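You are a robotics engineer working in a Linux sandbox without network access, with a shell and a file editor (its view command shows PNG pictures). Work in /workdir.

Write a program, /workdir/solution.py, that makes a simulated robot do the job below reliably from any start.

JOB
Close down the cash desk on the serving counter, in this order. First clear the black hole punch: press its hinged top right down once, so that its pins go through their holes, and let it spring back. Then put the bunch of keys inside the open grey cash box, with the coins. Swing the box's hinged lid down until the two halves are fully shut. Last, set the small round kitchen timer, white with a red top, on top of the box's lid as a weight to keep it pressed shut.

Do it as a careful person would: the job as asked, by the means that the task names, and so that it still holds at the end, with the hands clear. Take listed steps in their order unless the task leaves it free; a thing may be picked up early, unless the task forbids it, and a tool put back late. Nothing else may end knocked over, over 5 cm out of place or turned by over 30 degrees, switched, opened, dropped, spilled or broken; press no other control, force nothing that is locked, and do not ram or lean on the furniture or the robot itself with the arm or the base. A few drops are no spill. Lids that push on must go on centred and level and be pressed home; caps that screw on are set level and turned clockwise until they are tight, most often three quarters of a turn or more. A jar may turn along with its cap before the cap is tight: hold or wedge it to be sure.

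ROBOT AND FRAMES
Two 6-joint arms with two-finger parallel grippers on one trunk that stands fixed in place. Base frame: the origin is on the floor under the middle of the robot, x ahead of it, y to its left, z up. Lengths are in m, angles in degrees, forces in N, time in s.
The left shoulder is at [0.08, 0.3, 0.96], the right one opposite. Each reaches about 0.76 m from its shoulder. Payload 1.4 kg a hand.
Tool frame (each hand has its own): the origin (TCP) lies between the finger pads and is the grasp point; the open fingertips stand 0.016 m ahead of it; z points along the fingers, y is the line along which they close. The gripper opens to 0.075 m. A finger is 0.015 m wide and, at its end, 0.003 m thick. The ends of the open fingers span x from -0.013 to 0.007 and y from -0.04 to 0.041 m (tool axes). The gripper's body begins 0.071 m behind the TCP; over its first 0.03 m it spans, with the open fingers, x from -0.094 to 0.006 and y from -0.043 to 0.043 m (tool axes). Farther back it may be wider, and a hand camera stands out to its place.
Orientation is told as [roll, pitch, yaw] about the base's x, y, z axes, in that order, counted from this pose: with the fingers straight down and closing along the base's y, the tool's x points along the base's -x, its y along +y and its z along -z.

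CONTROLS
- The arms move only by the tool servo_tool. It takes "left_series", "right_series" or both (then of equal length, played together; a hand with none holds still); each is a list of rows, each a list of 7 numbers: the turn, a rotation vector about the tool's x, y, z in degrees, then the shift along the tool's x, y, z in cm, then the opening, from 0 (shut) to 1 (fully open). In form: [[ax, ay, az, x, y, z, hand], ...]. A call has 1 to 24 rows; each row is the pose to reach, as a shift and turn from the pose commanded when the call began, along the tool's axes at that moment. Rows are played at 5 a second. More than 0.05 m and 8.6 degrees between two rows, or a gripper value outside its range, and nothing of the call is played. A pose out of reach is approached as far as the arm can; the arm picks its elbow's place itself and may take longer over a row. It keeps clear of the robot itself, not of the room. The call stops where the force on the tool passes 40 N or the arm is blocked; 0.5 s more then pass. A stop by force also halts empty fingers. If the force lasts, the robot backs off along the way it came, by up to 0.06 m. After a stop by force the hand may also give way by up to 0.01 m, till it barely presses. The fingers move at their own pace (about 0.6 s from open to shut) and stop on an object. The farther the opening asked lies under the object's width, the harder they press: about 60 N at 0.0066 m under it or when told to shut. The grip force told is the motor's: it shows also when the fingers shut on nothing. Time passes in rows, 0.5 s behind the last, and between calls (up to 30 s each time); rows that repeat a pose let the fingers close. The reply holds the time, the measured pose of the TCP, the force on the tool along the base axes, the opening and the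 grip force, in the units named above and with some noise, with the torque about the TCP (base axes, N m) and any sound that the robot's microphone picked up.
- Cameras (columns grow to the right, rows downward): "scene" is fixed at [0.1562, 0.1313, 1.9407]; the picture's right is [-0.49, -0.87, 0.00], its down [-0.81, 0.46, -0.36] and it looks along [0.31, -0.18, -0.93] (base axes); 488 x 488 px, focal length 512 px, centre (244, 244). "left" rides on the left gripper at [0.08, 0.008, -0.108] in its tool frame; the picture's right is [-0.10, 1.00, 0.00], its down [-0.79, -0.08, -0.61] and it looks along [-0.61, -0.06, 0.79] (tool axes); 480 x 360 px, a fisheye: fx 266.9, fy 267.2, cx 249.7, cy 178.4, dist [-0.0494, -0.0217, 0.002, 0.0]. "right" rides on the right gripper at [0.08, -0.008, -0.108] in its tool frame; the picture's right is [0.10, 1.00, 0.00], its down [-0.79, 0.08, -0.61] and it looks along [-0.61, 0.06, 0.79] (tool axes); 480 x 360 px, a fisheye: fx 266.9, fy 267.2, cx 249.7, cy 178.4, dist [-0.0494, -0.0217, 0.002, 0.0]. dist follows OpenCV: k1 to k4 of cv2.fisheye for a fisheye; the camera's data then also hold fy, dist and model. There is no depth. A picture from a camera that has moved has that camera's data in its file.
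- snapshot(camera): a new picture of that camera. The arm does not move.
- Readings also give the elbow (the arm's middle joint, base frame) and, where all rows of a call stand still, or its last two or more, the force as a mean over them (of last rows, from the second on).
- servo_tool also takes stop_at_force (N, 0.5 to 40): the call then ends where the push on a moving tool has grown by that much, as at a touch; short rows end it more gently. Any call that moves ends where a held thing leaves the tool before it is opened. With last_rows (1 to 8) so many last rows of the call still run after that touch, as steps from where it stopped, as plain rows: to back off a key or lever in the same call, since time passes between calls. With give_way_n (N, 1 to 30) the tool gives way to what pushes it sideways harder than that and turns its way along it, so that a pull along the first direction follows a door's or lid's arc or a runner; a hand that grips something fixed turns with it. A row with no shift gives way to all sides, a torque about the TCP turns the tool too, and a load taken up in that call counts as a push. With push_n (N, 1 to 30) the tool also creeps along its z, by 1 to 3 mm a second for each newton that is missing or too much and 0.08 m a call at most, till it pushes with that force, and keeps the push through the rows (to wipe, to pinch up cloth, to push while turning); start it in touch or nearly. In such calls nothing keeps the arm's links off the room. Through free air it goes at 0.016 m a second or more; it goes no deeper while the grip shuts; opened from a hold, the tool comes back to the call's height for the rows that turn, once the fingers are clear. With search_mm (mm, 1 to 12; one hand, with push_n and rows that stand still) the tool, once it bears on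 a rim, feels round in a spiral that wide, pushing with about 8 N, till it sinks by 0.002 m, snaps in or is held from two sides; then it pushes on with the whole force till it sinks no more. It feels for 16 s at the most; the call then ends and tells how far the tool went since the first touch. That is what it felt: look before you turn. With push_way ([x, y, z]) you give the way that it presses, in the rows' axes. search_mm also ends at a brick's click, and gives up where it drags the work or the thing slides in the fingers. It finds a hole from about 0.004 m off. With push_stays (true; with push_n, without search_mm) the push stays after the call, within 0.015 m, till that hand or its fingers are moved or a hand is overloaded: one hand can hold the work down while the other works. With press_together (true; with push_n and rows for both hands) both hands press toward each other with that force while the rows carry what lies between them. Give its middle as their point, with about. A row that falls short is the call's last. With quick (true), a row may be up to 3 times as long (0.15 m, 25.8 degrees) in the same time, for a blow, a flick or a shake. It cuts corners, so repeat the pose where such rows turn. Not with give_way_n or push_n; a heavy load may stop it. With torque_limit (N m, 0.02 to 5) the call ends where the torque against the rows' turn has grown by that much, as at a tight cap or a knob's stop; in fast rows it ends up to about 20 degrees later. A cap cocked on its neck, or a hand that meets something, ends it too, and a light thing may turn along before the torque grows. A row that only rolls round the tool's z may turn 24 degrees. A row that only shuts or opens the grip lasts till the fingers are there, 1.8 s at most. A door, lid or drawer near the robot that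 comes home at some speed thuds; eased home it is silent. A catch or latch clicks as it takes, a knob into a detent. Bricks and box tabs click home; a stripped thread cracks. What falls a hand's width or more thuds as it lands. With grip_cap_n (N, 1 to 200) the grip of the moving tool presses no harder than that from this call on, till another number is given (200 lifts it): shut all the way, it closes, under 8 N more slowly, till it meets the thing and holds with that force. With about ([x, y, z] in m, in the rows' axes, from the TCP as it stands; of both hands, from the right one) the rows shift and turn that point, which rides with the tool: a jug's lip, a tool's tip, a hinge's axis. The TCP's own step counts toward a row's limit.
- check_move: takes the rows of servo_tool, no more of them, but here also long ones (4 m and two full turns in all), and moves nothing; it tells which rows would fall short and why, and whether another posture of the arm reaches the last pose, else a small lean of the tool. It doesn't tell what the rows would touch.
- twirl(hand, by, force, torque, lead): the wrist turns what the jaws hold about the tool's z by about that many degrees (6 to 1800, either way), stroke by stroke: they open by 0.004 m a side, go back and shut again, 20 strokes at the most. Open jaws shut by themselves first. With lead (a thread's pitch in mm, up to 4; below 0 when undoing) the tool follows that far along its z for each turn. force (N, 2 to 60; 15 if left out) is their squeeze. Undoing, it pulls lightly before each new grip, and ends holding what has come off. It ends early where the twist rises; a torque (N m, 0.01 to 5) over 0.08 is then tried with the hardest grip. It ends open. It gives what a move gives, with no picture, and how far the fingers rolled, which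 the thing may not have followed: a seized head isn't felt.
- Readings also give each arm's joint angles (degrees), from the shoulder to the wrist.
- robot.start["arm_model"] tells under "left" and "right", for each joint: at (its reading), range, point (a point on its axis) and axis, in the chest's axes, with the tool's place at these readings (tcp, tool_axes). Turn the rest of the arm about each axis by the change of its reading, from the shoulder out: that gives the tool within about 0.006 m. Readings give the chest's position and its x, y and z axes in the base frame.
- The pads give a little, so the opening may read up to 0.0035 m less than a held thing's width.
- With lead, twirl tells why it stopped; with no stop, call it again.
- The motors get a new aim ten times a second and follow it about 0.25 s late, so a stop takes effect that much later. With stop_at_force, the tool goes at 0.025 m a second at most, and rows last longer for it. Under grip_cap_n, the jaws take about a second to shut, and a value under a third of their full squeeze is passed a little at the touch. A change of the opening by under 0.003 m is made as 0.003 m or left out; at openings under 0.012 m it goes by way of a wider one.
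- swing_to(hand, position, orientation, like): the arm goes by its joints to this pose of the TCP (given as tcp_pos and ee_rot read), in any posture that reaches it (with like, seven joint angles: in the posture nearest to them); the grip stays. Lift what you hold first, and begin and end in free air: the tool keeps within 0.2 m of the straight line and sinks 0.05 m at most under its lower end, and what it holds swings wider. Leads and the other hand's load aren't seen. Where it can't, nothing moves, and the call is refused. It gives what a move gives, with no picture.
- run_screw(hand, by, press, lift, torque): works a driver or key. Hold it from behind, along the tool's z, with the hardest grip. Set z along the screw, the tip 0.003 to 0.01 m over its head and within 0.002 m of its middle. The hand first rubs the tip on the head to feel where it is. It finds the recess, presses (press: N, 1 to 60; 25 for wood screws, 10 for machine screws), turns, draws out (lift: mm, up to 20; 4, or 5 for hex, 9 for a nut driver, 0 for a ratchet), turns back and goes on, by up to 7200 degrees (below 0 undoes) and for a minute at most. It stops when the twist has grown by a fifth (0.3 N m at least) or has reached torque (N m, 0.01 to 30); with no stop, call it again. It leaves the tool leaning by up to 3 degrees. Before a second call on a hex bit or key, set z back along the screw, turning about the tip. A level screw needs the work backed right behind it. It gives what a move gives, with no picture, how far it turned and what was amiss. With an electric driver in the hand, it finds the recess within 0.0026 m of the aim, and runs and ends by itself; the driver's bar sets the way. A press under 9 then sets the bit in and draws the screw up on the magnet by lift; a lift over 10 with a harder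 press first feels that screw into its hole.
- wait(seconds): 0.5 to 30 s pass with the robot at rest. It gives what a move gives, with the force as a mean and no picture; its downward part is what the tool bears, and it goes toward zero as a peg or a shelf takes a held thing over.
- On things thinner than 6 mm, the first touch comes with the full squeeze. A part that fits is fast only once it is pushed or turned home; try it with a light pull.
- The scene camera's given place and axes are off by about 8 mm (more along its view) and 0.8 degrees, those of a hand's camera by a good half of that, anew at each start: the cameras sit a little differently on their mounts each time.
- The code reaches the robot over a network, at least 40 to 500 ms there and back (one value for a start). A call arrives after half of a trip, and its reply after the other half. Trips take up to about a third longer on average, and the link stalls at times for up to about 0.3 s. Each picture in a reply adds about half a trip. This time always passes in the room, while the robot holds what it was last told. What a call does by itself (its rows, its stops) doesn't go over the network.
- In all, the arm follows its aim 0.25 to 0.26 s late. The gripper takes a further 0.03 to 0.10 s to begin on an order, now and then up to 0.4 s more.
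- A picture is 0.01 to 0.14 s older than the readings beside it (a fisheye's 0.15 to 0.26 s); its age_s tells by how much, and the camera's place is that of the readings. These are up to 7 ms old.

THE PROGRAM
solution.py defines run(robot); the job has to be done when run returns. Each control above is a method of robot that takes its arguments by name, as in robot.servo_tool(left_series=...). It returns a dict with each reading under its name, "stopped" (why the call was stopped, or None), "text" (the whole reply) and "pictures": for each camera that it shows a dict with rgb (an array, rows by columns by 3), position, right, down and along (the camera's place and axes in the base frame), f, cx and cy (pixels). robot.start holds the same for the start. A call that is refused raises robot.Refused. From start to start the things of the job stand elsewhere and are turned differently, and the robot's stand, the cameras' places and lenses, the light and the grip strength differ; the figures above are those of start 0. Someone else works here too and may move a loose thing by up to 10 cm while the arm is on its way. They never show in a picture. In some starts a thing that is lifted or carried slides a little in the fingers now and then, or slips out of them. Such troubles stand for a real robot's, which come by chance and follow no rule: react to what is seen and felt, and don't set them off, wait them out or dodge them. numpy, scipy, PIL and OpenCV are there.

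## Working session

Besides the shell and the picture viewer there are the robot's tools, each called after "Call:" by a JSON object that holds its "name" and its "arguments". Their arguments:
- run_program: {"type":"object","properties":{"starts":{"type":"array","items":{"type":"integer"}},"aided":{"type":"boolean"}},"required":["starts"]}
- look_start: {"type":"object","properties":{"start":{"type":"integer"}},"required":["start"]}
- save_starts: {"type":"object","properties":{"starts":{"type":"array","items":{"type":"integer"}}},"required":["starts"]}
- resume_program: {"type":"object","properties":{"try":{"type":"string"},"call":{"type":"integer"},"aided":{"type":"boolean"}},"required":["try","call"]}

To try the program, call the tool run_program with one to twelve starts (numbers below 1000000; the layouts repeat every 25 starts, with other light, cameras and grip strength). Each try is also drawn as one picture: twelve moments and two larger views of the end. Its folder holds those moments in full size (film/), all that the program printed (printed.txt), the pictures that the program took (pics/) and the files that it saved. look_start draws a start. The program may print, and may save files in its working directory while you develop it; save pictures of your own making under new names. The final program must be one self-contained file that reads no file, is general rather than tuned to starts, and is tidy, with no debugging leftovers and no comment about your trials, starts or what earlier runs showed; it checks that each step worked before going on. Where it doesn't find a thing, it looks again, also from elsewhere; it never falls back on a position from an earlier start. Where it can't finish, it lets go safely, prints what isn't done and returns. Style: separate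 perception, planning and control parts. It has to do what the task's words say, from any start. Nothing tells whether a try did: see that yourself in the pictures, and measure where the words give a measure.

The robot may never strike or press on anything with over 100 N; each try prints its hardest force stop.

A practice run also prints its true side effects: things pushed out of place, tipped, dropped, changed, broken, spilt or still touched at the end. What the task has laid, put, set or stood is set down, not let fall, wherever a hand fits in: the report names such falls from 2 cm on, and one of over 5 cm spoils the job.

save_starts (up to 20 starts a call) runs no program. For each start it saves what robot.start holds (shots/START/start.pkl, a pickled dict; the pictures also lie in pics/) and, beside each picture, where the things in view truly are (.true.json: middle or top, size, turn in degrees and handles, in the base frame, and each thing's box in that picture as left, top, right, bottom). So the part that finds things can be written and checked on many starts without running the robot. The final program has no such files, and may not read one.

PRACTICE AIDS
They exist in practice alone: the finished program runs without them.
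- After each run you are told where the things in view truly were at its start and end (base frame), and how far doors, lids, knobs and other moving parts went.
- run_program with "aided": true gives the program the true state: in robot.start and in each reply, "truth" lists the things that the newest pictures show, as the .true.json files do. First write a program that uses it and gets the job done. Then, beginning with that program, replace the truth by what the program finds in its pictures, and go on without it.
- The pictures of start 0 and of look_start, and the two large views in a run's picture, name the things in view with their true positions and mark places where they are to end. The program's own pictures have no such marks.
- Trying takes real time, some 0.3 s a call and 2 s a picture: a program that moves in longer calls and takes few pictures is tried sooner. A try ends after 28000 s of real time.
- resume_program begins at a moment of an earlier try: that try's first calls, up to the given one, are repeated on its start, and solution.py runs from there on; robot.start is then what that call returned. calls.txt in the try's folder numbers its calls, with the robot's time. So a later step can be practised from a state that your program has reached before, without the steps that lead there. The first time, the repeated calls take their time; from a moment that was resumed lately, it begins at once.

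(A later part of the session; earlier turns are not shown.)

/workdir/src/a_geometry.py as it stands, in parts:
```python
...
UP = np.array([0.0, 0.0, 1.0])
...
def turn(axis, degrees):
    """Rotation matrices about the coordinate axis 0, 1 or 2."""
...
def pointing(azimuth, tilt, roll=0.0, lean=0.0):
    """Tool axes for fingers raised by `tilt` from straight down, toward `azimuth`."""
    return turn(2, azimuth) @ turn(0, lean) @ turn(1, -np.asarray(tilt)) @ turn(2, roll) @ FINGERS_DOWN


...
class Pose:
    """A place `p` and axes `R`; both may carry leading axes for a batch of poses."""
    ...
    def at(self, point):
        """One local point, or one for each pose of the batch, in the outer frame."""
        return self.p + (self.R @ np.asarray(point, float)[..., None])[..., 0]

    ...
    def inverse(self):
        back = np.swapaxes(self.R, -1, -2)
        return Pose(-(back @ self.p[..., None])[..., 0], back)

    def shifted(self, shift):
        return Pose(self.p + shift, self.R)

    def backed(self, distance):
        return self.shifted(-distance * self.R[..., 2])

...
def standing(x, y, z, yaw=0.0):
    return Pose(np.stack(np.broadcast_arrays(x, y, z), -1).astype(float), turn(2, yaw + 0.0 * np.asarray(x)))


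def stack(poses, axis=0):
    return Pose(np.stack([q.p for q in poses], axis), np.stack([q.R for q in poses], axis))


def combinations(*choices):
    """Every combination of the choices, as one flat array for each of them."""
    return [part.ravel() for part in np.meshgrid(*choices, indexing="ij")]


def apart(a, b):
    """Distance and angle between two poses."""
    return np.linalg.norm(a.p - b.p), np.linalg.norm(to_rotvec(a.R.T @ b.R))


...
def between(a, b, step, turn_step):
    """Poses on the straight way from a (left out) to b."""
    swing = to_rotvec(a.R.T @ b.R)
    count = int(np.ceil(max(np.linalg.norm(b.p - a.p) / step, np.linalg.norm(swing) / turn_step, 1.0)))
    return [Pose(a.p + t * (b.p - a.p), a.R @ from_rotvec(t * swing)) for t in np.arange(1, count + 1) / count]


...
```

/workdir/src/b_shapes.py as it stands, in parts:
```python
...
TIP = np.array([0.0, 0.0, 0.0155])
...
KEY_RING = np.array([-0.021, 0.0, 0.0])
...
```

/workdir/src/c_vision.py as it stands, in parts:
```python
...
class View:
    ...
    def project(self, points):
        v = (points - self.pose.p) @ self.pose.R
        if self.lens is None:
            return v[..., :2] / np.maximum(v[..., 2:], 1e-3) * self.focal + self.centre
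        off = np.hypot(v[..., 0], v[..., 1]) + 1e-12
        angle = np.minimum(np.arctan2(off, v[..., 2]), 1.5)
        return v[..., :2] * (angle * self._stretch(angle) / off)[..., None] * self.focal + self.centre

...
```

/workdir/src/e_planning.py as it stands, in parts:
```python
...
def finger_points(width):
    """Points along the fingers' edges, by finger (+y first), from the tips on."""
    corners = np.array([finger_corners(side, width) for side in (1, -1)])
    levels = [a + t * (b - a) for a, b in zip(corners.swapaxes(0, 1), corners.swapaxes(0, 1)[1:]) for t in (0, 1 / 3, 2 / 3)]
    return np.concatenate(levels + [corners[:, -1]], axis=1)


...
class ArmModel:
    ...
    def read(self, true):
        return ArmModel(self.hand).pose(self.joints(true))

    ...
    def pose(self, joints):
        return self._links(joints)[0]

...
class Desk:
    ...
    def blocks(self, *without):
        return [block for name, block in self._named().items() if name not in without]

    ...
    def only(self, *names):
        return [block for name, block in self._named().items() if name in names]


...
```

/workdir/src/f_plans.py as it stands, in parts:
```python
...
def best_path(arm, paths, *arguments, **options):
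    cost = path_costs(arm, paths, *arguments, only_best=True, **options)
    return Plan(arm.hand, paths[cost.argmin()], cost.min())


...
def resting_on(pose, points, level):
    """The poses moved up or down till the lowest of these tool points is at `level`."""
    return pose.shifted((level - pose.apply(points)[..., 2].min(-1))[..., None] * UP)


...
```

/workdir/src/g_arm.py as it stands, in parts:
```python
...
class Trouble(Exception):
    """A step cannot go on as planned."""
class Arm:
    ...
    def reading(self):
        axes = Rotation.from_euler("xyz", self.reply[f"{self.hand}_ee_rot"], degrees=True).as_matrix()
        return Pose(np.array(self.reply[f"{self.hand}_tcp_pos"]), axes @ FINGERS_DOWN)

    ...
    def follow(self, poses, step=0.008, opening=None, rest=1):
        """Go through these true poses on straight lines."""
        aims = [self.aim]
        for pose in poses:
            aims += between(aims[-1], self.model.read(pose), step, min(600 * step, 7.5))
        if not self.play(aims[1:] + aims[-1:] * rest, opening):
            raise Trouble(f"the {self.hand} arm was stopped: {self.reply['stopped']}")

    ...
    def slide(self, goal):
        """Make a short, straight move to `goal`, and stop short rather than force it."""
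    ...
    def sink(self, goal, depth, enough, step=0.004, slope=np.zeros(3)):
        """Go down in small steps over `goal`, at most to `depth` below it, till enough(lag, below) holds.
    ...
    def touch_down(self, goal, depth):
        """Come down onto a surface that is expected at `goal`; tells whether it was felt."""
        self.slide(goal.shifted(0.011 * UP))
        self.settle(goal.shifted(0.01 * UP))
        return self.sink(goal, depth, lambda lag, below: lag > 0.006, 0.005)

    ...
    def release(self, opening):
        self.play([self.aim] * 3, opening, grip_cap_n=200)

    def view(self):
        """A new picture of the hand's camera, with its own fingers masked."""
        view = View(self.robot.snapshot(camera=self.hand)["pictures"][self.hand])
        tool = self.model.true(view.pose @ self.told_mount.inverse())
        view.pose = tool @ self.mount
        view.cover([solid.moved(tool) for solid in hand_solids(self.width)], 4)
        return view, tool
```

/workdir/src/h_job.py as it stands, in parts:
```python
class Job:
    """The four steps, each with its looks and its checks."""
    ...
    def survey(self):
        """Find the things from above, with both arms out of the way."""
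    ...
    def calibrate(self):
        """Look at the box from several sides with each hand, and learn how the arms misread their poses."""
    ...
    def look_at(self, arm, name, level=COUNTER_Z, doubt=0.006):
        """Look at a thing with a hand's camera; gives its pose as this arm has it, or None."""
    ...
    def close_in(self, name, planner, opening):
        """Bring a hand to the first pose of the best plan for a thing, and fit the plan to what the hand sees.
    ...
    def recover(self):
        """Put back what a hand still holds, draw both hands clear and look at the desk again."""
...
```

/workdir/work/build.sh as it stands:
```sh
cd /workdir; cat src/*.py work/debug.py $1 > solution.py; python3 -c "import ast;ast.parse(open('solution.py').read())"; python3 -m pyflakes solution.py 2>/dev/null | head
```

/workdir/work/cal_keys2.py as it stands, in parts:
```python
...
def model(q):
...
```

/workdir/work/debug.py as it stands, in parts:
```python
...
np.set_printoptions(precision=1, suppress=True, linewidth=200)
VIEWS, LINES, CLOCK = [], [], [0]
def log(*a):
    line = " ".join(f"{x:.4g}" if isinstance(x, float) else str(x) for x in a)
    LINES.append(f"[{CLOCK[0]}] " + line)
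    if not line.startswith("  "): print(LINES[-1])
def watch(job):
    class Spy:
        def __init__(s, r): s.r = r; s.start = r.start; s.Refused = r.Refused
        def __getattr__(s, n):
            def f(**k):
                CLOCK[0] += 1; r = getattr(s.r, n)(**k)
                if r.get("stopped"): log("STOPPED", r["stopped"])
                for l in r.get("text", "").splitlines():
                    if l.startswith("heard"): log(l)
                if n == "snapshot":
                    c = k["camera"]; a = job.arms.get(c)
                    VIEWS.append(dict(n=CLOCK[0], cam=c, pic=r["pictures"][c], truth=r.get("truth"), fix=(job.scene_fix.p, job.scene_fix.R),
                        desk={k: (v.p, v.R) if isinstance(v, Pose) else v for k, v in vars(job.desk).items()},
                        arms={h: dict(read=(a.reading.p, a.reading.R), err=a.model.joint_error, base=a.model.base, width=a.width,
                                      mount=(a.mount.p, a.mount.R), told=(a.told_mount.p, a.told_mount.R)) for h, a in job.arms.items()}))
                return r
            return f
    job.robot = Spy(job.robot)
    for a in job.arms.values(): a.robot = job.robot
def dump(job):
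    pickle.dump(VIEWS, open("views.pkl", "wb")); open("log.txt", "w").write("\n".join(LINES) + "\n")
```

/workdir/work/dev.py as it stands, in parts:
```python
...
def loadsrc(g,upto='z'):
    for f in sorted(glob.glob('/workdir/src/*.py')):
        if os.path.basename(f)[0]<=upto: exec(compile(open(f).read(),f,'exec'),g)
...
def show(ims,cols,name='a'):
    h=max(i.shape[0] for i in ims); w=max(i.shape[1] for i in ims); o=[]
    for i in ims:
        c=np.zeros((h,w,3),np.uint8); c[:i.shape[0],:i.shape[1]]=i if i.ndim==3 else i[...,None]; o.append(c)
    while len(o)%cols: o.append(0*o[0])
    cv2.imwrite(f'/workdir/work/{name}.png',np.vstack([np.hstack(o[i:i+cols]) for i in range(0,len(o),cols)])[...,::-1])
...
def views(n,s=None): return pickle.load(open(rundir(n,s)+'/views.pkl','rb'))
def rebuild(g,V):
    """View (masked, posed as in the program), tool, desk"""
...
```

```bash
cd /workdir; sed -n '58,70p' runs/012_start2/calls.txt; sed -n '/STEP stow_keys/,/STEP swing/p' runs/012_start2/log.txt | sed 's/ \+/ /g' | cut -c1-120 | tail -16; sed -n '106,114p' runs/012_start3/calls.txt; ls runs/012_start2 runs/012_start2/film
```

```text
58 163.5 s servo_tool
59 164.8 s servo_tool
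60 165.2 s snapshot
61 169.7 s servo_tool
62 171.0 s servo_tool
63 174.0 s servo_tool
64 177.1 s servo_tool
65 180.7 s servo_tool
66 182.6 s servo_tool
67 186.7 s servo_tool
68 192.4 s servo_tool
69 195.6 s servo_tool
70 195.9 s snapshot
[56] sink below -9.9 lag 0.0 [2.5 1. 1.4] [ 1.6 -0.2]
[57] sink below -7.2 lag 2.3 [-0.2 -0.5 0.4] [-0.3 -0.9]
[58] sink below -3.4 lag 3.5 [ 1.8 -0.6 3.5] [-0.1 -0.3]
[59] sink below -3.1 lag 8.2 [ 4.7 -0.6 5.9] [-0.1 -0.3]
[60] see keys [ 503.2 -309.4 879.3] -95.1 match 0.46 share 0.97
[60] straddle [-0.2 -0. 0.5] 1.119
[62] grip 0.0493
[65] STOPPED stopped in row 8 (right hand): the held thing left the tool; the commanded pose is now the measured one
[65] TROUBLE the right arm was stopped: stopped in row 8 (right hand): the held thing left the tool; the commanded pose 
[70] see box [ 553.7 -102.3 877.7] 101.2 match 0.59 share 1.00
[70] lid 105
[70] see punch [579.6 266.5 880. ] -0.5 match 0.42 share 1.00
[70] see timer [577. 132.9 880. ] 0.0 match 0.69 share 1.00
[70] see keys [428.8 564.1 880. ] -110.2 match 0.17 share 0.56
[70] see keys [ 525.7 -184.3 884. ] -12.9 match 0.35 share 1.00
[70] STEP swing_lid
106 257.8 s servo_tool
107 258.9 s servo_tool
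108 261.3 s servo_tool
109 268.1 s servo_tool
110 269.8 s servo_tool
111 272.2 s servo_tool
112 277.0 s servo_tool
113 278.5 s servo_tool
114 279.3 s servo_tool
runs/012_start2:
calls.txt
film
film.png
log.txt
pics
printed.txt
solution.py
views.pkl

runs/012_start2/film:
00_0s.png
01_19s.png
02_49s.png
03_77s.png
04_95s.png
05_113s.png
06_148s.png
07_181s.png
08_211s.png
09_250s.png
10_294s.png
11_320s.png
```

View /workdir/runs/012_start0/film.png

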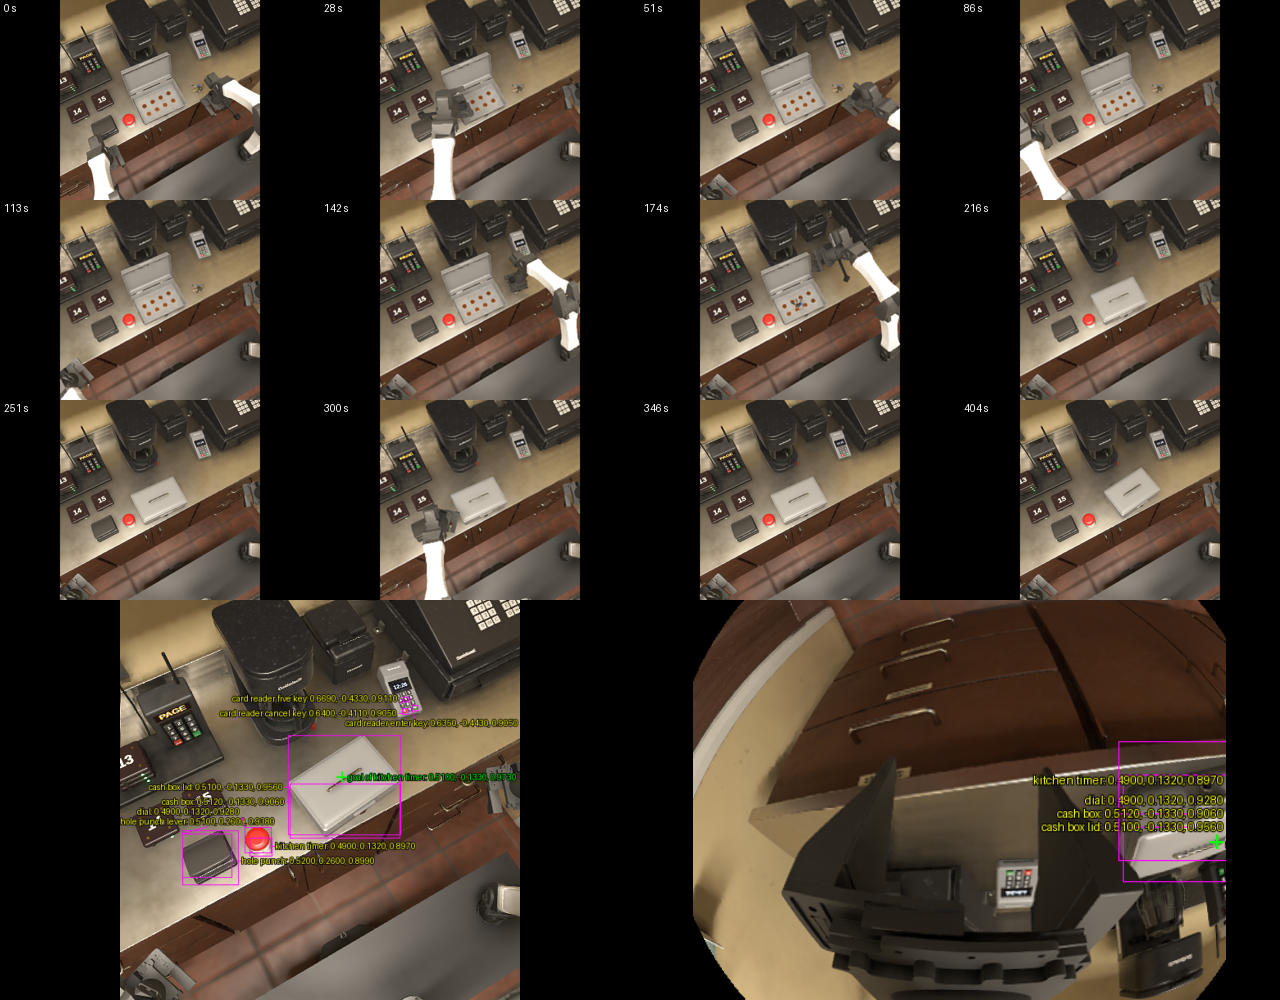

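```bash
cd /workdir; sed -n '/STEP weight/,$p' runs/012_start0/log.txt | sed 's/ \+/ /g' | grep -v -E 'see punch|lid 0' | cut -c1-110; cd work; cat > t_k.py <<'EOF'
from dev import *; loadsrc(globals(),'f')
V=[W for W in views(12,0) if W['n']>95 and W['cam']!='scene']; ims=[]
print([W['n'] for W in V])
for W in V[:1]+V[-5:]:
    v,t,d=rebuild(globals(),W)
    im=v.rgb.copy(); im[v.blind]=im[v.blind]//2+[0,0,60]
    ims.append(cv2.resize(im[::-1,::-1],None,fx=1.3,fy=1.3))
show(ims,3)
EOF
OMP_NUM_THREADS=1 python3 t_k.py
```

```text
[95] STEP weight_lid
[95] plan timer left cost 3.1 [-22.4 13.6 114.7 2.3 2.9 3. ]
[99] see timer [490.4 131.2 880.6] 0.0 match 0.62 share 0.72
[99] plan timer left cost 3.2 [-16.6 28.5 84.2 40.9 -23. -40.2]
[102] see timer [ 0. 0. 880.] 0.0 match 0.00 share 0.00
[102] TROUBLE the timer is not where it was
[106] see box [498.3 -51.4 878.4] -93.8 match 0.55 share 1.00
[106] see timer [485. 132.5 880. ] 0.0 match 0.76 share 1.00
[106] plan timer left cost 3.1 [-22.4 13.6 114.7 2.3 2.9 3. ]
[109] see timer [493.4 130.1 879.8] 0.0 match 0.63 share 0.74
[109] plan timer left cost 3.2 [-16.6 29.2 83.1 41.3 -23. -40.2]
[112] see timer [ 0. 0. 880.] 0.0 match 0.00 share 0.00
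[112] TROUBLE the timer is not where it was
[116] see box [498.6 -51.4 877.5] -93.8 match 0.55 share 1.00
[116] see timer [484.9 132.6 880. ] 0.0 match 0.76 share 1.00
[116] plan timer left cost 3.1 [-22.4 13.6 114.7 2.3 2.9 3. ]
[119] see timer [494. 129.4 880.1] -0.0 match 0.59 share 0.74
[119] plan timer left cost 3.4 [-17. 28.4 84.5 39.2 -21.1 -35.9]
[122] see timer [483.9 127.6 880.2] -0.0 match 0.68 share 0.33
[122] plan timer left cost 2.6 [-17.2 27.4 85.8 40.4 -23. -40.3]
[124] see timer [ 0. 0. 880.] 0.0 match 0.00 share 0.00
[124] TROUBLE the timer is not where it was
[128] see box [498.5 -51.3 878. ] -93.8 match 0.55 share 1.00
[128] see timer [485. 132.5 880. ] -0.0 match 0.76 share 1.00
[128] plan timer left cost 3.1 [-22.4 13.6 114.7 2.3 2.9 3. ]
[131] see timer [491.8 130.5 880.2] -0.0 match 0.63 share 0.74
[131] plan timer left cost 3.1 [-16.6 28.8 83.7 41.1 -23. -40.2]
[134] see timer [ 0. 0. 880.] 0.0 match 0.00 share 0.00
[134] TROUBLE the timer is not where it was
[138] see box [498.2 -51.3 878.7] -93.8 match 0.55 share 1.00
[138] see timer [484.9 132.6 880. ] -0.0 match 0.76 share 1.00
[138] plan timer left cost 3.1 [-22.4 13.5 114.7 2.3 2.9 3. ]
[141] see timer [489.5 131.1 881.1] -0.0 match 0.63 share 0.72
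[146] see timer [483.7 133.7 882.7] 0.0 match 0.42 share 1.00
[149] see timer [483.8 134.6 884.4] 0.0 match 0.41 share 0.93
[151] grip 0.0608 [-3.3 1.9 -1. ]
[153] held match 0.43 share 0.64 [24.7 -5.3 13.4] [2.7 5.4] 0.0608
[155] see box [509.5 -69.4 877.7] -88.7 match 0.25 share 0.83
[155] TROUBLE the cash box is not where it was
[158] sink below -11.3 lag 0.0 [ 3.4 -1.6 -0.1] [ 1.1 -0.6]
[159] sink below -11.0 lag 4.6 [ 1.6 -1.5 1.1] [-0.2 -0.2]
[160] sink below -9.7 lag 8.4 [1.5 0.1 1. ] [-0.6 0.9]
[166] see box [ 502.6 -132.8 877.8] -84.1 match 0.48 share 1.00
[166] see timer [485.7 132.4 880. ] 0.0 match 0.74 share 1.00
[99, 102, 109, 112, 119, 122, 124, 131, 134, 141, 146, 149, 153, 155]
```

View /workdir/work/a.png

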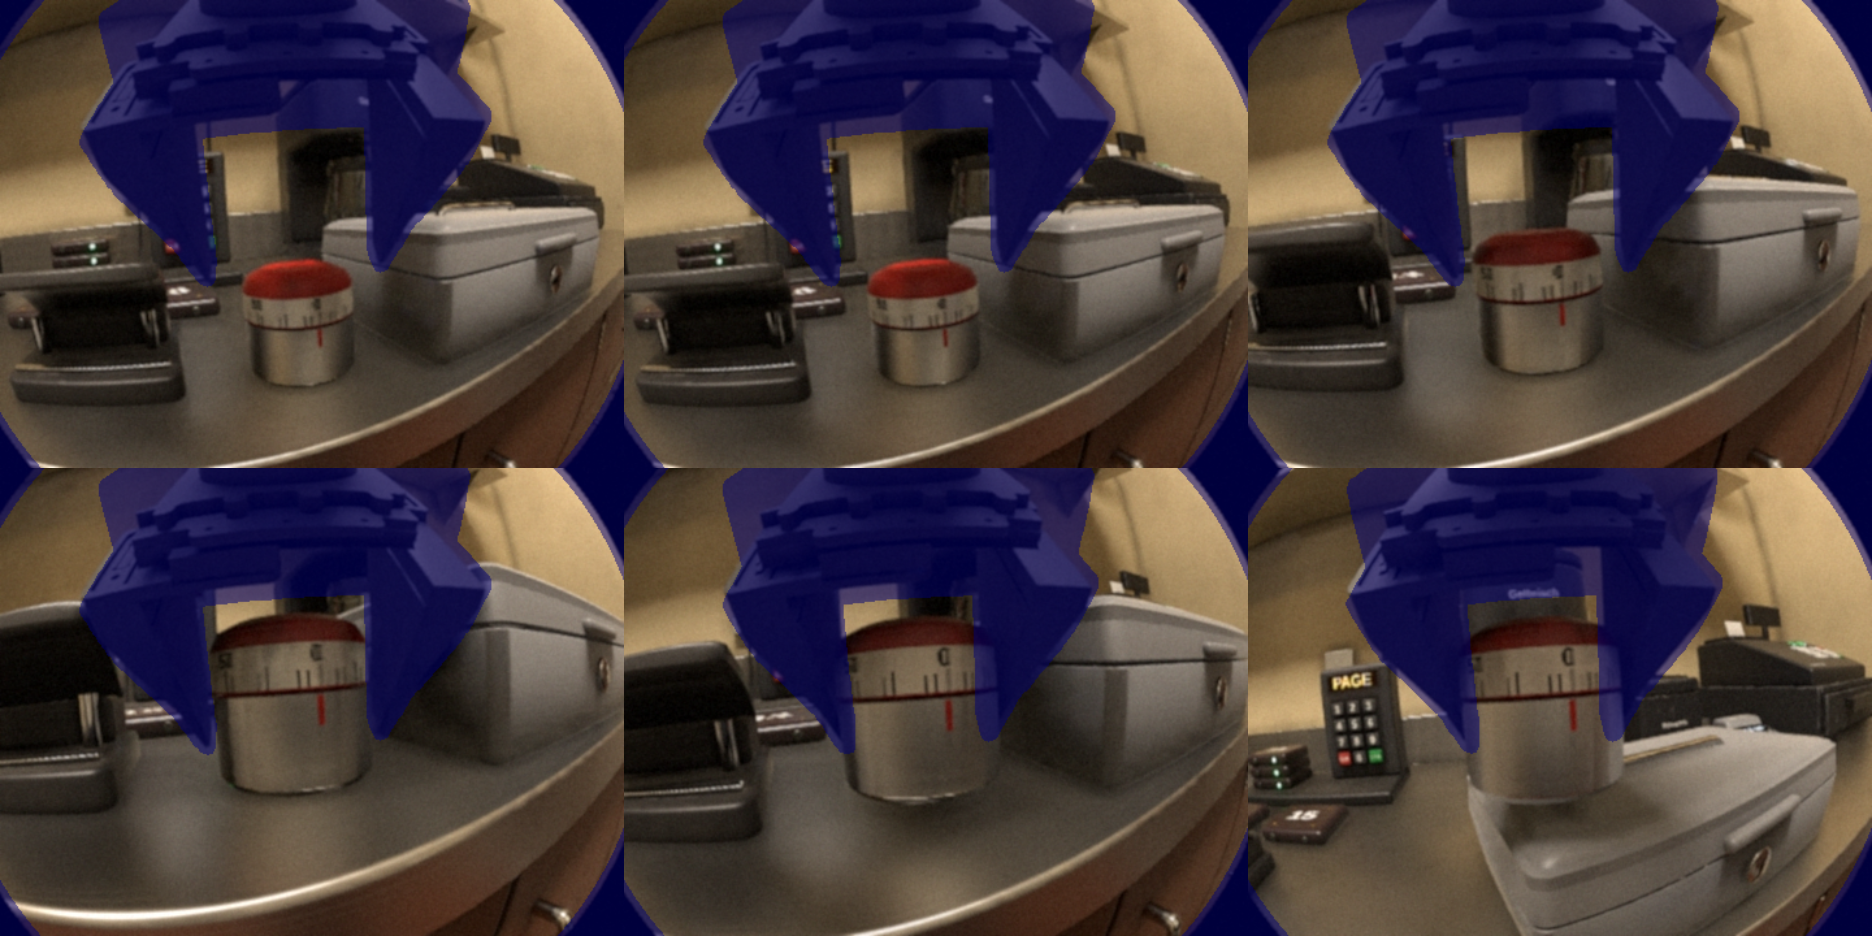

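```bash
cd /workdir/work; cat > t_k.py <<'EOF'
from dev import *; loadsrc(globals(),'f')
ims=[]
for s,n in ((2,60),(3,63),(16,80),(7,73),(9,91),(5,58)):
    W=[W for W in views(12,s) if W['n']==n][0]
    v,t,d=rebuild(globals(),W)
    c=v.project(t.at(TIP)).astype(int)
    im=v.rgb[max(c[1]-70,0):c[1]+50,c[0]-80:c[0]+80][::-1,::-1]
    ims.append(cv2.resize((255*(im/255.)**.7).astype(np.uint8),None,fx=4,fy=4,interpolation=cv2.INTER_CUBIC))
show(ims,3)
EOF
OMP_NUM_THREADS=1 python3 t_k.py; cat x_keys.py
```

```text
def run(robot):
    global KEY_LEAN
    job = Job(robot); watch(job)
    try:
        job.survey(); job.calibrate(["right"])
        for KEY_LEAN, cap, press in ((4, 7, .006), (4, 25, .006), (7, 7, .006), (1, 7, .006), (4, 7, .014), (1, 25, .02)):
            arm, (above, _, grasp) = job.close_in("keys", plan_key_grasp, KEY_OPENING)
            arm.slide(grasp.shifted(0.014 * UP)); arm.settle(grasp.shifted(0.012 * UP))
            arm.sink(grasp, 0.014, lambda lag, below: lag > press, 0.006)
            p0 = arm.pose; aim = arm.aim; f0 = arm.force
            arm.grip(0.0, cap); arm.play([arm.aim] * 4); w1 = arm.width; f1 = arm.force; p1 = arm.pose
            arm.grip(0.0, 35); w2 = arm.width
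            arm.follow([grasp.shifted(0.025 * UP)]); w3 = arm.width
            arm.view()
            log(f"lean {KEY_LEAN} cap {cap} press {press} tilt {np.degrees(np.arccos(-grasp.R[2,2])):.0f} w", 1000 * np.array([w1, w2, w3]), "F", f0, f1, "moved", 1000 * (p0.inverse() @ p1).p, "z", 1000*(p0.p-grasp.p)[2])
            arm.follow([grasp.shifted(0.001 * UP)]); arm.grip(KEY_OPENING); arm.follow([above])
    except Trouble as e: log("trouble", e)
    finally:
        dump(job)
```

View /workdir/work/a.png

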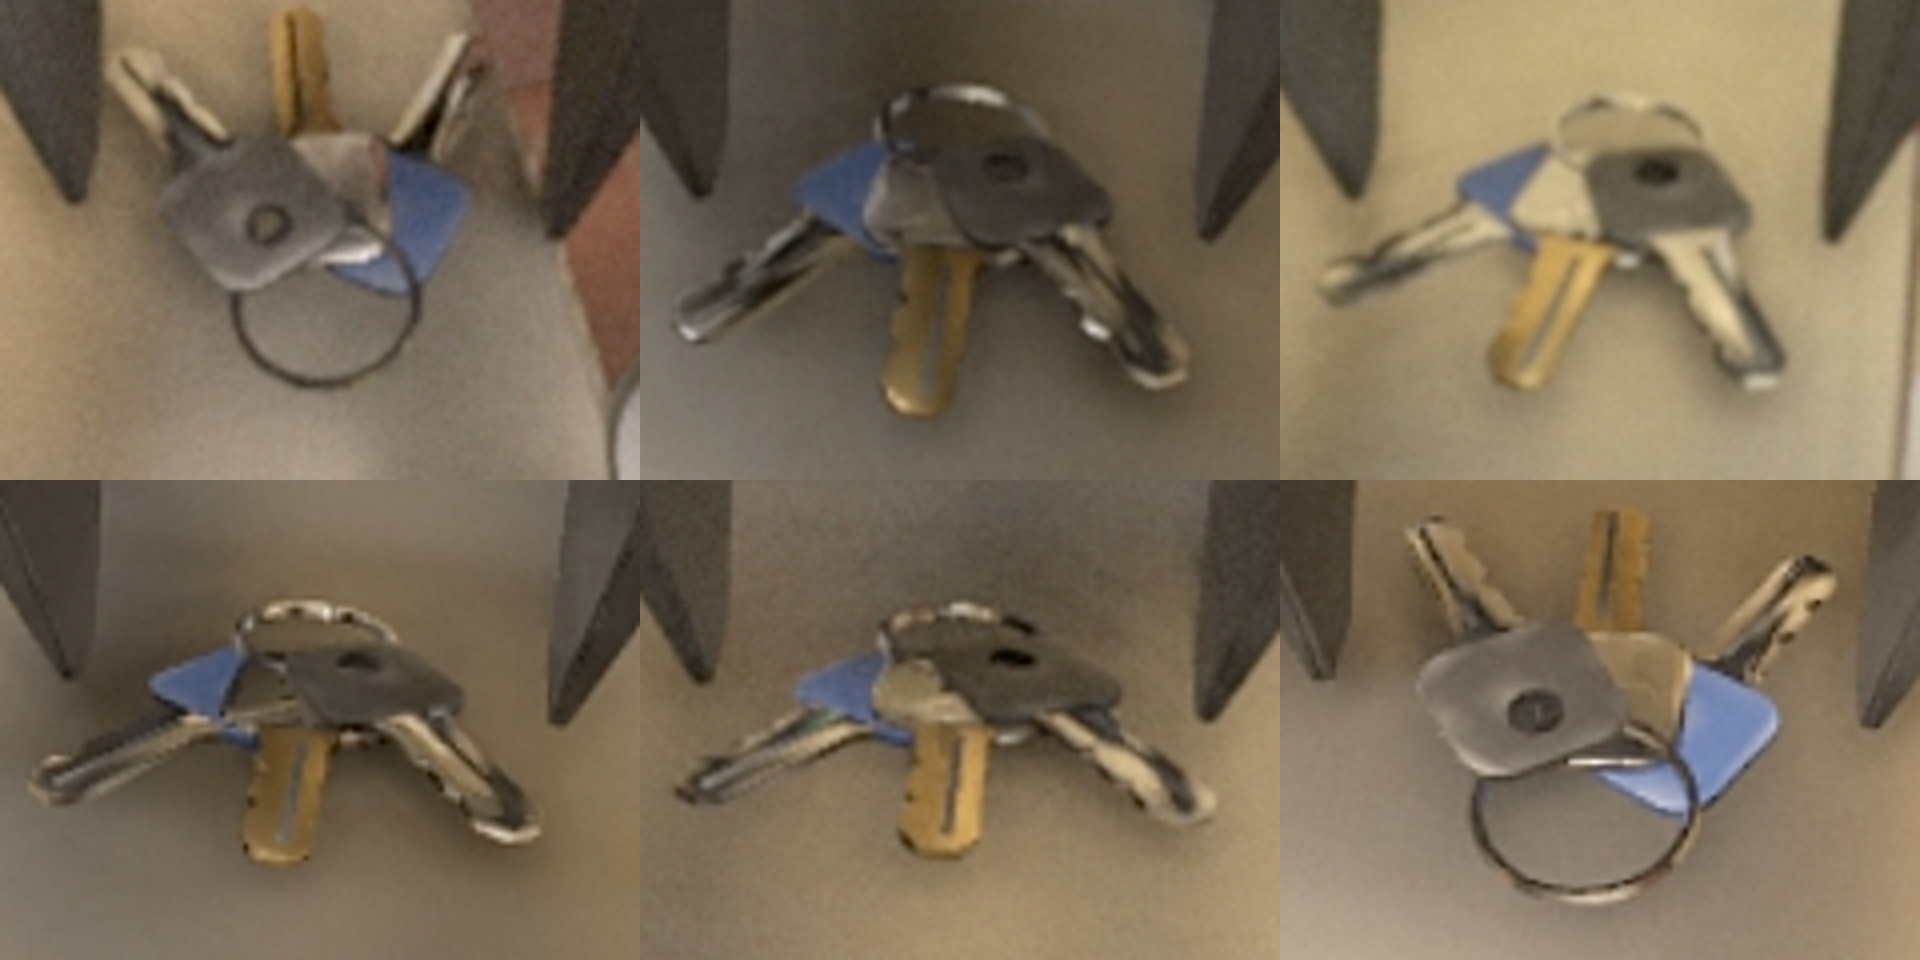

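```bash
cd /workdir; python3 - <<'EOF'
def sub(f,a,b,n=1):
    s=open(f).read(); assert s.count(a)>=1,(f,a); open(f,'w').write(s.replace(a,b) if n==0 else s.replace(a,b,n))
sub('work/debug.py','''    job.robot = Spy(job.robot)
''','''    def spy_play(arm):
        play = arm.play
        def f(aims, *a, **k):
            first = arm.aim; ok = play(aims, *a, **k)
            MOVES.append(dict(n=CLOCK[0], hand=arm.hand, first=(first.p, first.R), aims=[(q.p, q.R) for q in aims], read=(arm.reading.p, arm.reading.R),
                              force=arm.force, width=arm.width, ok=ok, joints=arm.reply[arm.hand + "_joint angles"]))
            return ok
        arm.play = f
    for a in job.arms.values(): spy_play(a)
    job.robot = Spy(job.robot)
''')
sub('work/debug.py','VIEWS, LINES, CLOCK = [], [], [0]','VIEWS, LINES, CLOCK, MOVES = [], [], [0], []')
sub('work/debug.py','''    pickle.dump(VIEWS, open("views.pkl", "wb"));''','''    pickle.dump(MOVES, open("moves.pkl", "wb")); pickle.dump(VIEWS, open("views.pkl", "wb"));''')
EOF
cat > work/x_keys.py <<'EOF'


BLADE = Pose(KEY_RING, turn(2, 32)) @ standing(0.041, 0, 0)
CHOICE = {}
def plan_blade(arm, desk):
    blade = desk.keys @ BLADE
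    twist, flip, lean, tilt = combinations(np.arange(-20, 21, 10.0), (0, 180), np.arange(-20, 21, 5.0), np.arange(-40, 61, 5.0))
    axes = pointing(blade.yaw + twist + flip, tilt, lean=lean)
    lowest = TIP + np.clip(0.0007 + 0.00013 * tilt, -0.003, 0.0045)[:, None] * [1, 0, 0]
    grasp = Pose(blade.p - (axes @ lowest[..., None])[..., 0], axes)
    grasp = resting_on(grasp, finger_points(0.021)[:, :4].reshape(-1, 3), desk.keys.p[2])
    cost = (twist / 6) ** 2 + abs(abs(tilt) - CHOICE["tilt"]) / 5 + ((abs(lean) - CHOICE["lean"]) / 4) ** 2
    paths = stack([grasp.backed(0.06), grasp.backed(0.03), grasp], 1)
    return best_path(arm, paths, cost, 0.021, desk.blocks("counter"), desk.only("counter"))


def run(robot):
    job = Job(robot); watch(job)
    try:
        job.survey(); job.calibrate()
        for tilt, lean, cap in ((10, 0, 20), (10, 0, 45), (35, 0, 20), (10, 15, 20), (35, 10, 45)):
          CHOICE.update(tilt=tilt, lean=lean)
          try:
            arm, keys, (above, _, grasp) = job.close_in("keys", plan_blade, 0.021)
            arm.slide((keys @ grasp).shifted(0.025 * UP))
            keys = job.look_at(arm, "keys", keys.p[2], 0.002)
            if keys is None or apart(arm.pose, keys @ grasp)[0] > 0.04: raise Trouble("moved")
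            arm.touch_down(keys @ grasp, 0.014)
            seen = job.look_at(arm, "keys", arm.pose.p[2] - grasp.p[2], 0.001)
            miss = None if seen is None else 1000 * BLADE.R.T @ (seen.inverse().at(arm.pose.at(TIP)) - grasp.at(TIP))
            p0 = arm.pose; aim = arm.aim
            arm.play([arm.aim] * 6, 0.0, grip_cap_n=7); w1 = arm.width
            arm.play([arm.aim] * 2, 0.0, grip_cap_n=cap); w2 = arm.width
            up = p0.shifted(0.05 * UP)
            ok = arm.play(between(arm.aim, arm.model.read(up), 0.008, 3)); w3 = arm.width
            arm.view()
            for _ in range(2):
                ok = ok and arm.play(between(arm.aim, arm.model.read(up.shifted([-0.03, 0, 0.03])), 0.025, 7) + [arm.model.read(up)] * 10)
            w4 = arm.width
            arm.view()
            log(f"tilt {np.degrees(np.arccos(-grasp.R[2,2])):.0f} lean {np.degrees(grasp.R[2,1]):.0f} headside {(BLADE.R.T @ grasp.R)[0,0]:.1f} cap {cap} w", 1000 * np.array([w1, w2, w3, w4]), "miss", miss, ok)
            arm.slide(p0.shifted(0.012 * UP)); arm.sink(p0, 0.0, lambda lag, below: lag > 0.006); arm.release(0.021); arm.follow([p0.shifted(0.02 * UP), keys @ above])
          except Trouble as e:
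            log("trouble", e); job.picked_at = None; job.recover()
    except Trouble as e: log("trouble", e)
    finally:
        dump(job)
EOF
sh work/build.sh work/x_keys.py
```

```text
(no output)
```

Call:
{"name": "run_program", "arguments": {"starts": [16,3,14,2]}}

```text
start 16: the program ran to its end; ended at 308 s after 128 calls; force stops 0; side effects: none; picture: runs/013_start16/film.png
truly, at the start (base frame, m): hole punch lever middle [0.51, 0.21, 0.938], turned to -0.0 degrees (shut 0.0, open 16.0); bunch of keys middle [0.459, -0.344, 0.883], turned 88.0 degrees; cash box top [0.55, -0.1, 0.884], turned -94.0 degrees; cash box lid middle [0.68, -0.109, 1.014], turned to 105.0 degrees (shut 0.0, open 105.0); kitchen timer middle [0.554, 0.093, 0.897], turned -119.0 degrees; hole punch middle [0.52, 0.21, 0.899], turned -90.0 degrees; coin middle [0.525, -0.175, 0.885], turned -110.0 degrees; coin middle [0.525, -0.125, 0.885], turned -70.0 degrees; coin middle [0.575, -0.175, 0.885], turned 90.0 degrees; coin middle [0.525, -0.075, 0.885], turned -30.0 degrees; cash box middle [0.55, -0.1, 0.906], turned -94.0 degrees; coin middle [0.575, -0.125, 0.885], turned 130.0 degrees; dial middle [0.554, 0.093, 0.928], turned to 0.0 degrees (shut 0.0, open 355.0); coin middle [0.575, -0.075, 0.885], turned 170.0 degrees; coin middle [0.525, -0.025, 0.885], turned 10.0 degrees; guest pager middle [0.67, 0.3, 0.89], turned -90.0 degrees
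truly, at the end (base frame, m): hole punch lever middle [0.51, 0.21, 0.938], turned to -0.0 degrees (shut 0.0, open 16.0); bunch of keys middle [0.47, -0.345, 0.883], turned 93.0 degrees; cash box top [0.55, -0.1, 0.884], turned -94.0 degrees; cash box lid middle [0.68, -0.109, 1.014], turned to 105.0 degrees (shut 0.0, open 105.0); kitchen timer middle [0.554, 0.093, 0.897], turned -119.0 degrees; coin middle [0.525, -0.175, 0.885], turned -110.0 degrees; coin middle [0.575, -0.175, 0.885], turned 90.0 degrees; coin middle [0.525, -0.125, 0.885], turned -70.0 degrees; coin middle [0.575, -0.125, 0.885], turned 130.0 degrees; cash box middle [0.55, -0.1, 0.906], turned -94.0 degrees; coin middle [0.525, -0.075, 0.885], turned -30.0 degrees; card reader cancel key middle [0.64, -0.461, 0.905], slid to -0.0 (shut 0.0, open 0.002); coin middle [0.575, -0.075, 0.885], turned 170.0 degrees; card reader enter key middle [0.635, -0.493, 0.905], slid to -0.0 (shut 0.0, open 0.002); coin middle [0.525, -0.025, 0.885], turned 10.0 degrees; card reader five key middle [0.669, -0.483, 0.911], slid to -0.0 (shut 0.0, open 0.002)
truly, parts that move: hole punch lever turns from 0 (shut) to 16 (open) degrees: -0 at the start, -0 to -0 on the way, -0 at the end; cash box lid turns from 0 (shut) to 105 (open) degrees: 105 at the start, 105 to 105 on the way, 105 at the end; dial turns from 0 (shut) to 355 (open) degrees: 0 at the start, 0 to 0 on the way, 0 at the end; card reader cancel key slides from 0 (shut) to 2 (open) mm: -0 at the start, -0 to -0 on the way, -0 at the end; card reader enter key slides from 0 (shut) to 2 (open) mm: -0 at the start, -0 to -0 on the way, -0 at the end; pager one key slides from 0 (shut) to 4 (open) mm: -0 at the start, -0 to -0 on the way, -0 at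 the end; pager four key slides from 0 (shut) to 4 (open) mm: -0 at the start, -0 to -0 on the way, -0 at the end; pager three key slides from 0 (shut) to 4 (open) mm: -0 at the start, -0 to -0 on the way, -0 at the end
[28] trouble moved
[38] trouble moved
[60] tilt 35 lean 0 headside 0.8 cap 20 w [7.5 7.5 7.5 7.5] miss None True
[93] tilt 18 lean 15 headside 1.0 cap 20 w [8.2 7.8 7.8 7.8] miss None True
[121] tilt 36 lean -10 headside 0.8 cap 45 w [8.2 7.5 7.5 7.5] miss None True

start 3: the program ran to its end; ended at 342 s after 171 calls; force stops 0; side effects: store keys was dropped, not set down; bunch of keys was let fall 8 cm into its place; picture: runs/013_start3/film.png
truly, at the start (base frame, m): hole punch lever middle [0.51, 0.16, 0.938], turned to -0.0 degrees (shut 0.0, open 16.0); bunch of keys middle [0.532, -0.506, 0.883], turned -152.0 degrees; cash box top [0.522, -0.209, 0.884], turned -176.0 degrees; cash box lid middle [0.532, -0.339, 1.014], turned to 105.0 degrees (shut 0.0, open 105.0); kitchen timer middle [0.559, 0.036, 0.897], turned 26.0 degrees; coin middle [0.444, -0.195, 0.885], turned 168.0 degrees; coin middle [0.501, -0.237, 0.885], turned 48.0 degrees; coin middle [0.494, -0.188, 0.885], turned -152.0 degrees; cash box middle [0.522, -0.209, 0.906], turned -176.0 degrees; coin middle [0.55, -0.23, 0.885], turned 88.0 degrees; coin middle [0.543, -0.181, 0.885], turned -112.0 degrees; hole punch middle [0.52, 0.16, 0.899], turned -90.0 degrees; coin middle [0.6, -0.223, 0.885], turned 128.0 degrees; coin middle [0.593, -0.174, 0.885], turned -72.0 degrees; desk bell middle [0.57, 0.52, 0.911], turned 90.0 degrees; guest pager middle [0.67, 0.25, 0.89], turned -90.0 degrees
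truly, at the end (base frame, m): hole punch lever middle [0.51, 0.16, 0.938], turned to -0.0 degrees (shut 0.0, open 16.0); bunch of keys middle [0.515, -0.556, 0.883], turned -169.0 degrees; cash box top [0.522, -0.209, 0.884], turned -176.0 degrees; cash box lid middle [0.532, -0.339, 1.014], turned to 105.0 degrees (shut 0.0, open 105.0); kitchen timer middle [0.559, 0.036, 0.897], turned 26.0 degrees; card reader enter key middle [0.635, -0.543, 0.905], slid to -0.0 (shut 0.0, open 0.002); card reader cancel key middle [0.64, -0.511, 0.905], slid to -0.0 (shut 0.0, open 0.002); card reader five key middle [0.669, -0.533, 0.911], slid to -0.0 (shut 0.0, open 0.002); card reader middle [0.71, -0.54, 0.906], turned -100.0 degrees; spoons drawer middle [0.592, -0.705, 0.697], slid to 0.0 (shut 0.0, open 0.416); till one key middle [0.73, -0.785, 1.041], slid to -0.0 (shut 0.0, open 0.002); till cash drawer middle [0.755, -0.81, 0.916], slid to 0.0 (shut 0.0, open 0.3); coin middle [0.451, -0.244, 0.885], turned 8.0 degrees; till five key middle [0.753, -0.809, 1.048], slid to -0.0 (shut 0.0, open 0.002); coin middle [0.501, -0.237, 0.885], turned 48.0 degrees; desk bell middle [0.57, 0.52, 0.911], turned 90.0 degrees
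truly, parts that move: hole punch lever turns from 0 (shut) to 16 (open) degrees: -0 at the start, -0 to -0 on the way, -0 at the end; cash box lid turns from 0 (shut) to 105 (open) degrees: 105 at the start, 105 to 105 on the way, 105 at the end; dial turns from 0 (shut) to 355 (open) degrees: 0 at the start, 0 to 0 on the way, 0 at the end; card reader cancel key slides from 0 (shut) to 2 (open) mm: -0 at the start, -0 to -0 on the way, -0 at the end; card reader enter key slides from 0 (shut) to 2 (open) mm: -0 at the start, -0 to -0 on the way, -0 at the end; pager one key slides from 0 (shut) to 4 (open) mm: -0 at the start, -0 to -0 on the way, -0 at the end; butter lid turns from 0 (shut) to 95 (open) degrees: -0 at the start, -0 to -0 on the way, -0 at the end; coffee machine switch turns from -7 (shut) to 7 (open) degrees: -7 at the start, -7 to -7 on the way, -7 at the end
[51] tilt 11 lean 5 headside -1.0 cap 20 w [8.4 7.8 7.8 7.8] miss [-0.9 -0.4  0.2] True
[76] tilt 11 lean -5 headside 1.0 cap 45 w [8.1 7.6 7.6 7.6] miss None True
[77] trouble the right hand met something on its way
[79] heard: thud
[102] tilt 35 lean 0 headside -0.8 cap 20 w [8.3 7.7 7.7 7.6] miss [-1.   3.3  1.1] True
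[134] tilt 18 lean 15 headside -1.0 cap 20 w [8.  7.7 7.7 7.7] miss [-0.3  1.1  0.4] True
[163] tilt 36 lean -10 headside 0.8 cap 45 w [7.8 7.3 7.3 7.3] miss None True

start 14: the program ran to its end; ended at 302 s after 142 calls; force stops 0; side effects: none; picture: runs/013_start14/film.png
truly, at the start (base frame, m): hole punch lever middle [0.51, 0.21, 0.938], turned to -0.0 degrees (shut 0.0, open 16.0); bunch of keys middle [0.599, -0.328, 0.883], turned 54.0 degrees; cash box top [0.528, -0.107, 0.884], turned 96.0 degrees; cash box lid middle [0.399, -0.121, 1.014], turned to 105.0 degrees (shut 0.0, open 105.0); kitchen timer middle [0.453, 0.093, 0.897], turned -64.0 degrees; hole punch middle [0.52, 0.21, 0.899], turned -90.0 degrees; coin middle [0.517, -0.185, 0.885], turned 40.0 degrees; dial middle [0.453, 0.093, 0.928], turned to 0.0 degrees (shut 0.0, open 355.0); coin middle [0.508, -0.136, 0.885], turned 0.0 degrees; coin middle [0.566, -0.176, 0.885], turned -160.0 degrees; coin middle [0.499, -0.087, 0.885], turned -40.0 degrees; cash box middle [0.528, -0.107, 0.906], turned 96.0 degrees; coin middle [0.557, -0.127, 0.885], turned 160.0 degrees; coin middle [0.49, -0.038, 0.885], turned -80.0 degrees; coin middle [0.548, -0.078, 0.885], turned 120.0 degrees; coin middle [0.539, -0.029, 0.885], turned 80.0 degrees
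truly, at the end (base frame, m): hole punch lever middle [0.51, 0.21, 0.938], turned to -0.0 degrees (shut 0.0, open 16.0); bunch of keys middle [0.584, -0.397, 0.883], turned 79.0 degrees; cash box top [0.528, -0.107, 0.884], turned 96.0 degrees; cash box lid middle [0.399, -0.121, 1.014], turned to 105.0 degrees (shut 0.0, open 105.0); kitchen timer middle [0.453, 0.093, 0.897], turned -64.0 degrees; card reader enter key middle [0.635, -0.493, 0.905], slid to -0.0 (shut 0.0, open 0.002); coin middle [0.517, -0.185, 0.885], turned 40.0 degrees; coin middle [0.566, -0.176, 0.885], turned -160.0 degrees; card reader middle [0.71, -0.49, 0.906], turned -100.0 degrees; coin middle [0.508, -0.136, 0.885], turned 0.0 degrees; coffee machine switch middle [0.725, -0.208, 0.898], turned to -7.0 degrees (shut -7.0, open 7.0); coin middle [0.557, -0.127, 0.885], turned 160.0 degrees; cash box middle [0.528, -0.107, 0.906], turned 96.0 degrees; coin middle [0.499, -0.087, 0.885], turned -40.0 degrees; coin middle [0.548, -0.078, 0.885], turned 120.0 degrees; receipt printer feed button middle [0.849, -0.445, 1.011], slid to -0.0 (shut 0.0, open 0.002)
truly, parts that move: hole punch lever turns from 0 (shut) to 16 (open) degrees: -0 at the start, -0 to -0 on the way, -0 at the end; cash box lid turns from 0 (shut) to 105 (open) degrees: 105 at the start, 105 to 105 on the way, 105 at the end; dial turns from 0 (shut) to 355 (open) degrees: 0 at the start, 0 to 0 on the way, 0 at the end; card reader cancel key slides from 0 (shut) to 2 (open) mm: -0 at the start, -0 to -0 on the way, -0 at the end; card reader enter key slides from 0 (shut) to 2 (open) mm: -0 at the start, -0 to -0 on the way, -0 at the end; card reader five key slides from 0 (shut) to 2 (open) mm: -0 at the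 start, -0 to -0 on the way, -0 at the end; coffee machine switch turns from -7 (shut) to 7 (open) degrees: -7 at the start, -7 to -7 on the way, -7 at the end; receipt printer feed button slides from 0 (shut) to 2 (open) mm: -0 at the start, -0 to -0 on the way, -0 at the end
[30] trouble moved
[56] tilt 15 lean 0 headside -1.0 cap 45 w [7.8 7.6 7.6 7.6] miss [-2.1  0.5  0.7] True
[82] tilt 15 lean 0 headside -1.0 cap 20 w [7.8 7.8 7.8 7.8] miss [-0.8  0.4  0.9] True
[109] tilt 18 lean 15 headside 1.0 cap 20 w [7.4 7.4 7.4 7.4] miss None True
[135] tilt 18 lean 10 headside 1.0 cap 45 w [7.4 7.4 7.4 7.2] miss None True

start 2: the program ran to its end; ended at 271 s after 83 calls; force stops 0; side effects: none; picture: runs/013_start2/film.png
truly, at the start (base frame, m): hole punch lever middle [0.56, 0.26, 0.938], turned to -0.0 degrees (shut 0.0, open 16.0); bunch of keys middle [0.496, -0.31, 0.883], turned -96.0 degrees; cash box top [0.544, -0.105, 0.884], turned 101.0 degrees; cash box lid middle [0.416, -0.13, 1.014], turned to 105.0 degrees (shut 0.0, open 105.0); kitchen timer middle [0.568, 0.128, 0.897], turned -108.0 degrees; hole punch middle [0.57, 0.26, 0.899], turned -90.0 degrees; dial middle [0.568, 0.128, 0.928], turned to 0.0 degrees (shut 0.0, open 355.0); coin middle [0.54, -0.184, 0.885], turned 45.0 degrees; coin middle [0.526, -0.136, 0.885], turned 5.0 degrees; coin middle [0.513, -0.087, 0.885], turned -35.0 degrees; cash box middle [0.544, -0.105, 0.906], turned 101.0 degrees; coin middle [0.588, -0.171, 0.885], turned -155.0 degrees; coin middle [0.575, -0.123, 0.885], turned 165.0 degrees; coin middle [0.5, -0.039, 0.885], turned -75.0 degrees; guest pager middle [0.72, 0.35, 0.89], turned -90.0 degrees; guest pager middle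 [0.72, 0.21, 0.89], turned -90.0 degrees
truly, at the end (base frame, m): hole punch lever middle [0.56, 0.26, 0.938], turned to -0.0 degrees (shut 0.0, open 16.0); bunch of keys middle [0.544, -0.362, 0.883], turned -102.0 degrees; cash box top [0.544, -0.105, 0.884], turned 101.0 degrees; cash box lid middle [0.416, -0.13, 1.014], turned to 105.0 degrees (shut 0.0, open 105.0); kitchen timer middle [0.568, 0.128, 0.897], turned -108.0 degrees; card reader cancel key middle [0.69, -0.411, 0.905], slid to -0.0 (shut 0.0, open 0.002); card reader enter key middle [0.685, -0.443, 0.905], slid to -0.0 (shut 0.0, open 0.002); card reader five key middle [0.719, -0.433, 0.911], slid to -0.0 (shut 0.0, open 0.002); coin middle [0.54, -0.184, 0.885], turned 45.0 degrees; coin middle [0.588, -0.171, 0.885], turned -155.0 degrees; card reader middle [0.76, -0.44, 0.906], turned -100.0 degrees; coin middle [0.526, -0.136, 0.885], turned 5.0 degrees; coin middle [0.575, -0.123, 0.885], turned 165.0 degrees; cash box middle [0.544, -0.105, 0.906], turned 101.0 degrees; coin middle [0.513, -0.087, 0.885], turned -35.0 degrees; coin middle [0.562, -0.074, 0.885], turned 125.0 degrees
truly, parts that move: hole punch lever turns from 0 (shut) to 16 (open) degrees: -0 at the start, -0 to -0 on the way, -0 at the end; cash box lid turns from 0 (shut) to 105 (open) degrees: 105 at the start, 105 to 105 on the way, 105 at the end; dial turns from 0 (shut) to 355 (open) degrees: 0 at the start, 0 to 0 on the way, 0 at the end; card reader cancel key slides from 0 (shut) to 2 (open) mm: -0 at the start, -0 to -0 on the way, -0 at the end; card reader enter key slides from 0 (shut) to 2 (open) mm: -0 at the start, -0 to -0 on the way, -0 at the end; card reader five key slides from 0 (shut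) to 2 (open) mm: -0 at the start, -0 to -0 on the way, -0 at the end; coffee machine switch turns from -7 (shut) to 7 (open) degrees: -7 at the start, -7 to -7 on the way, -7 at the end; spoons drawer slides from 0 (shut) to 416 (open) mm: 0 at the start, 0 to 0 on the way, 0 at the end
[28] trouble moved
[35] trouble the keys is not where it was
[42] trouble the keys is not where it was
[52] trouble moved
[77] tilt 14 lean 10 headside -1.0 cap 45 w [8.3 7.6 7.6 7.6] miss None True
```

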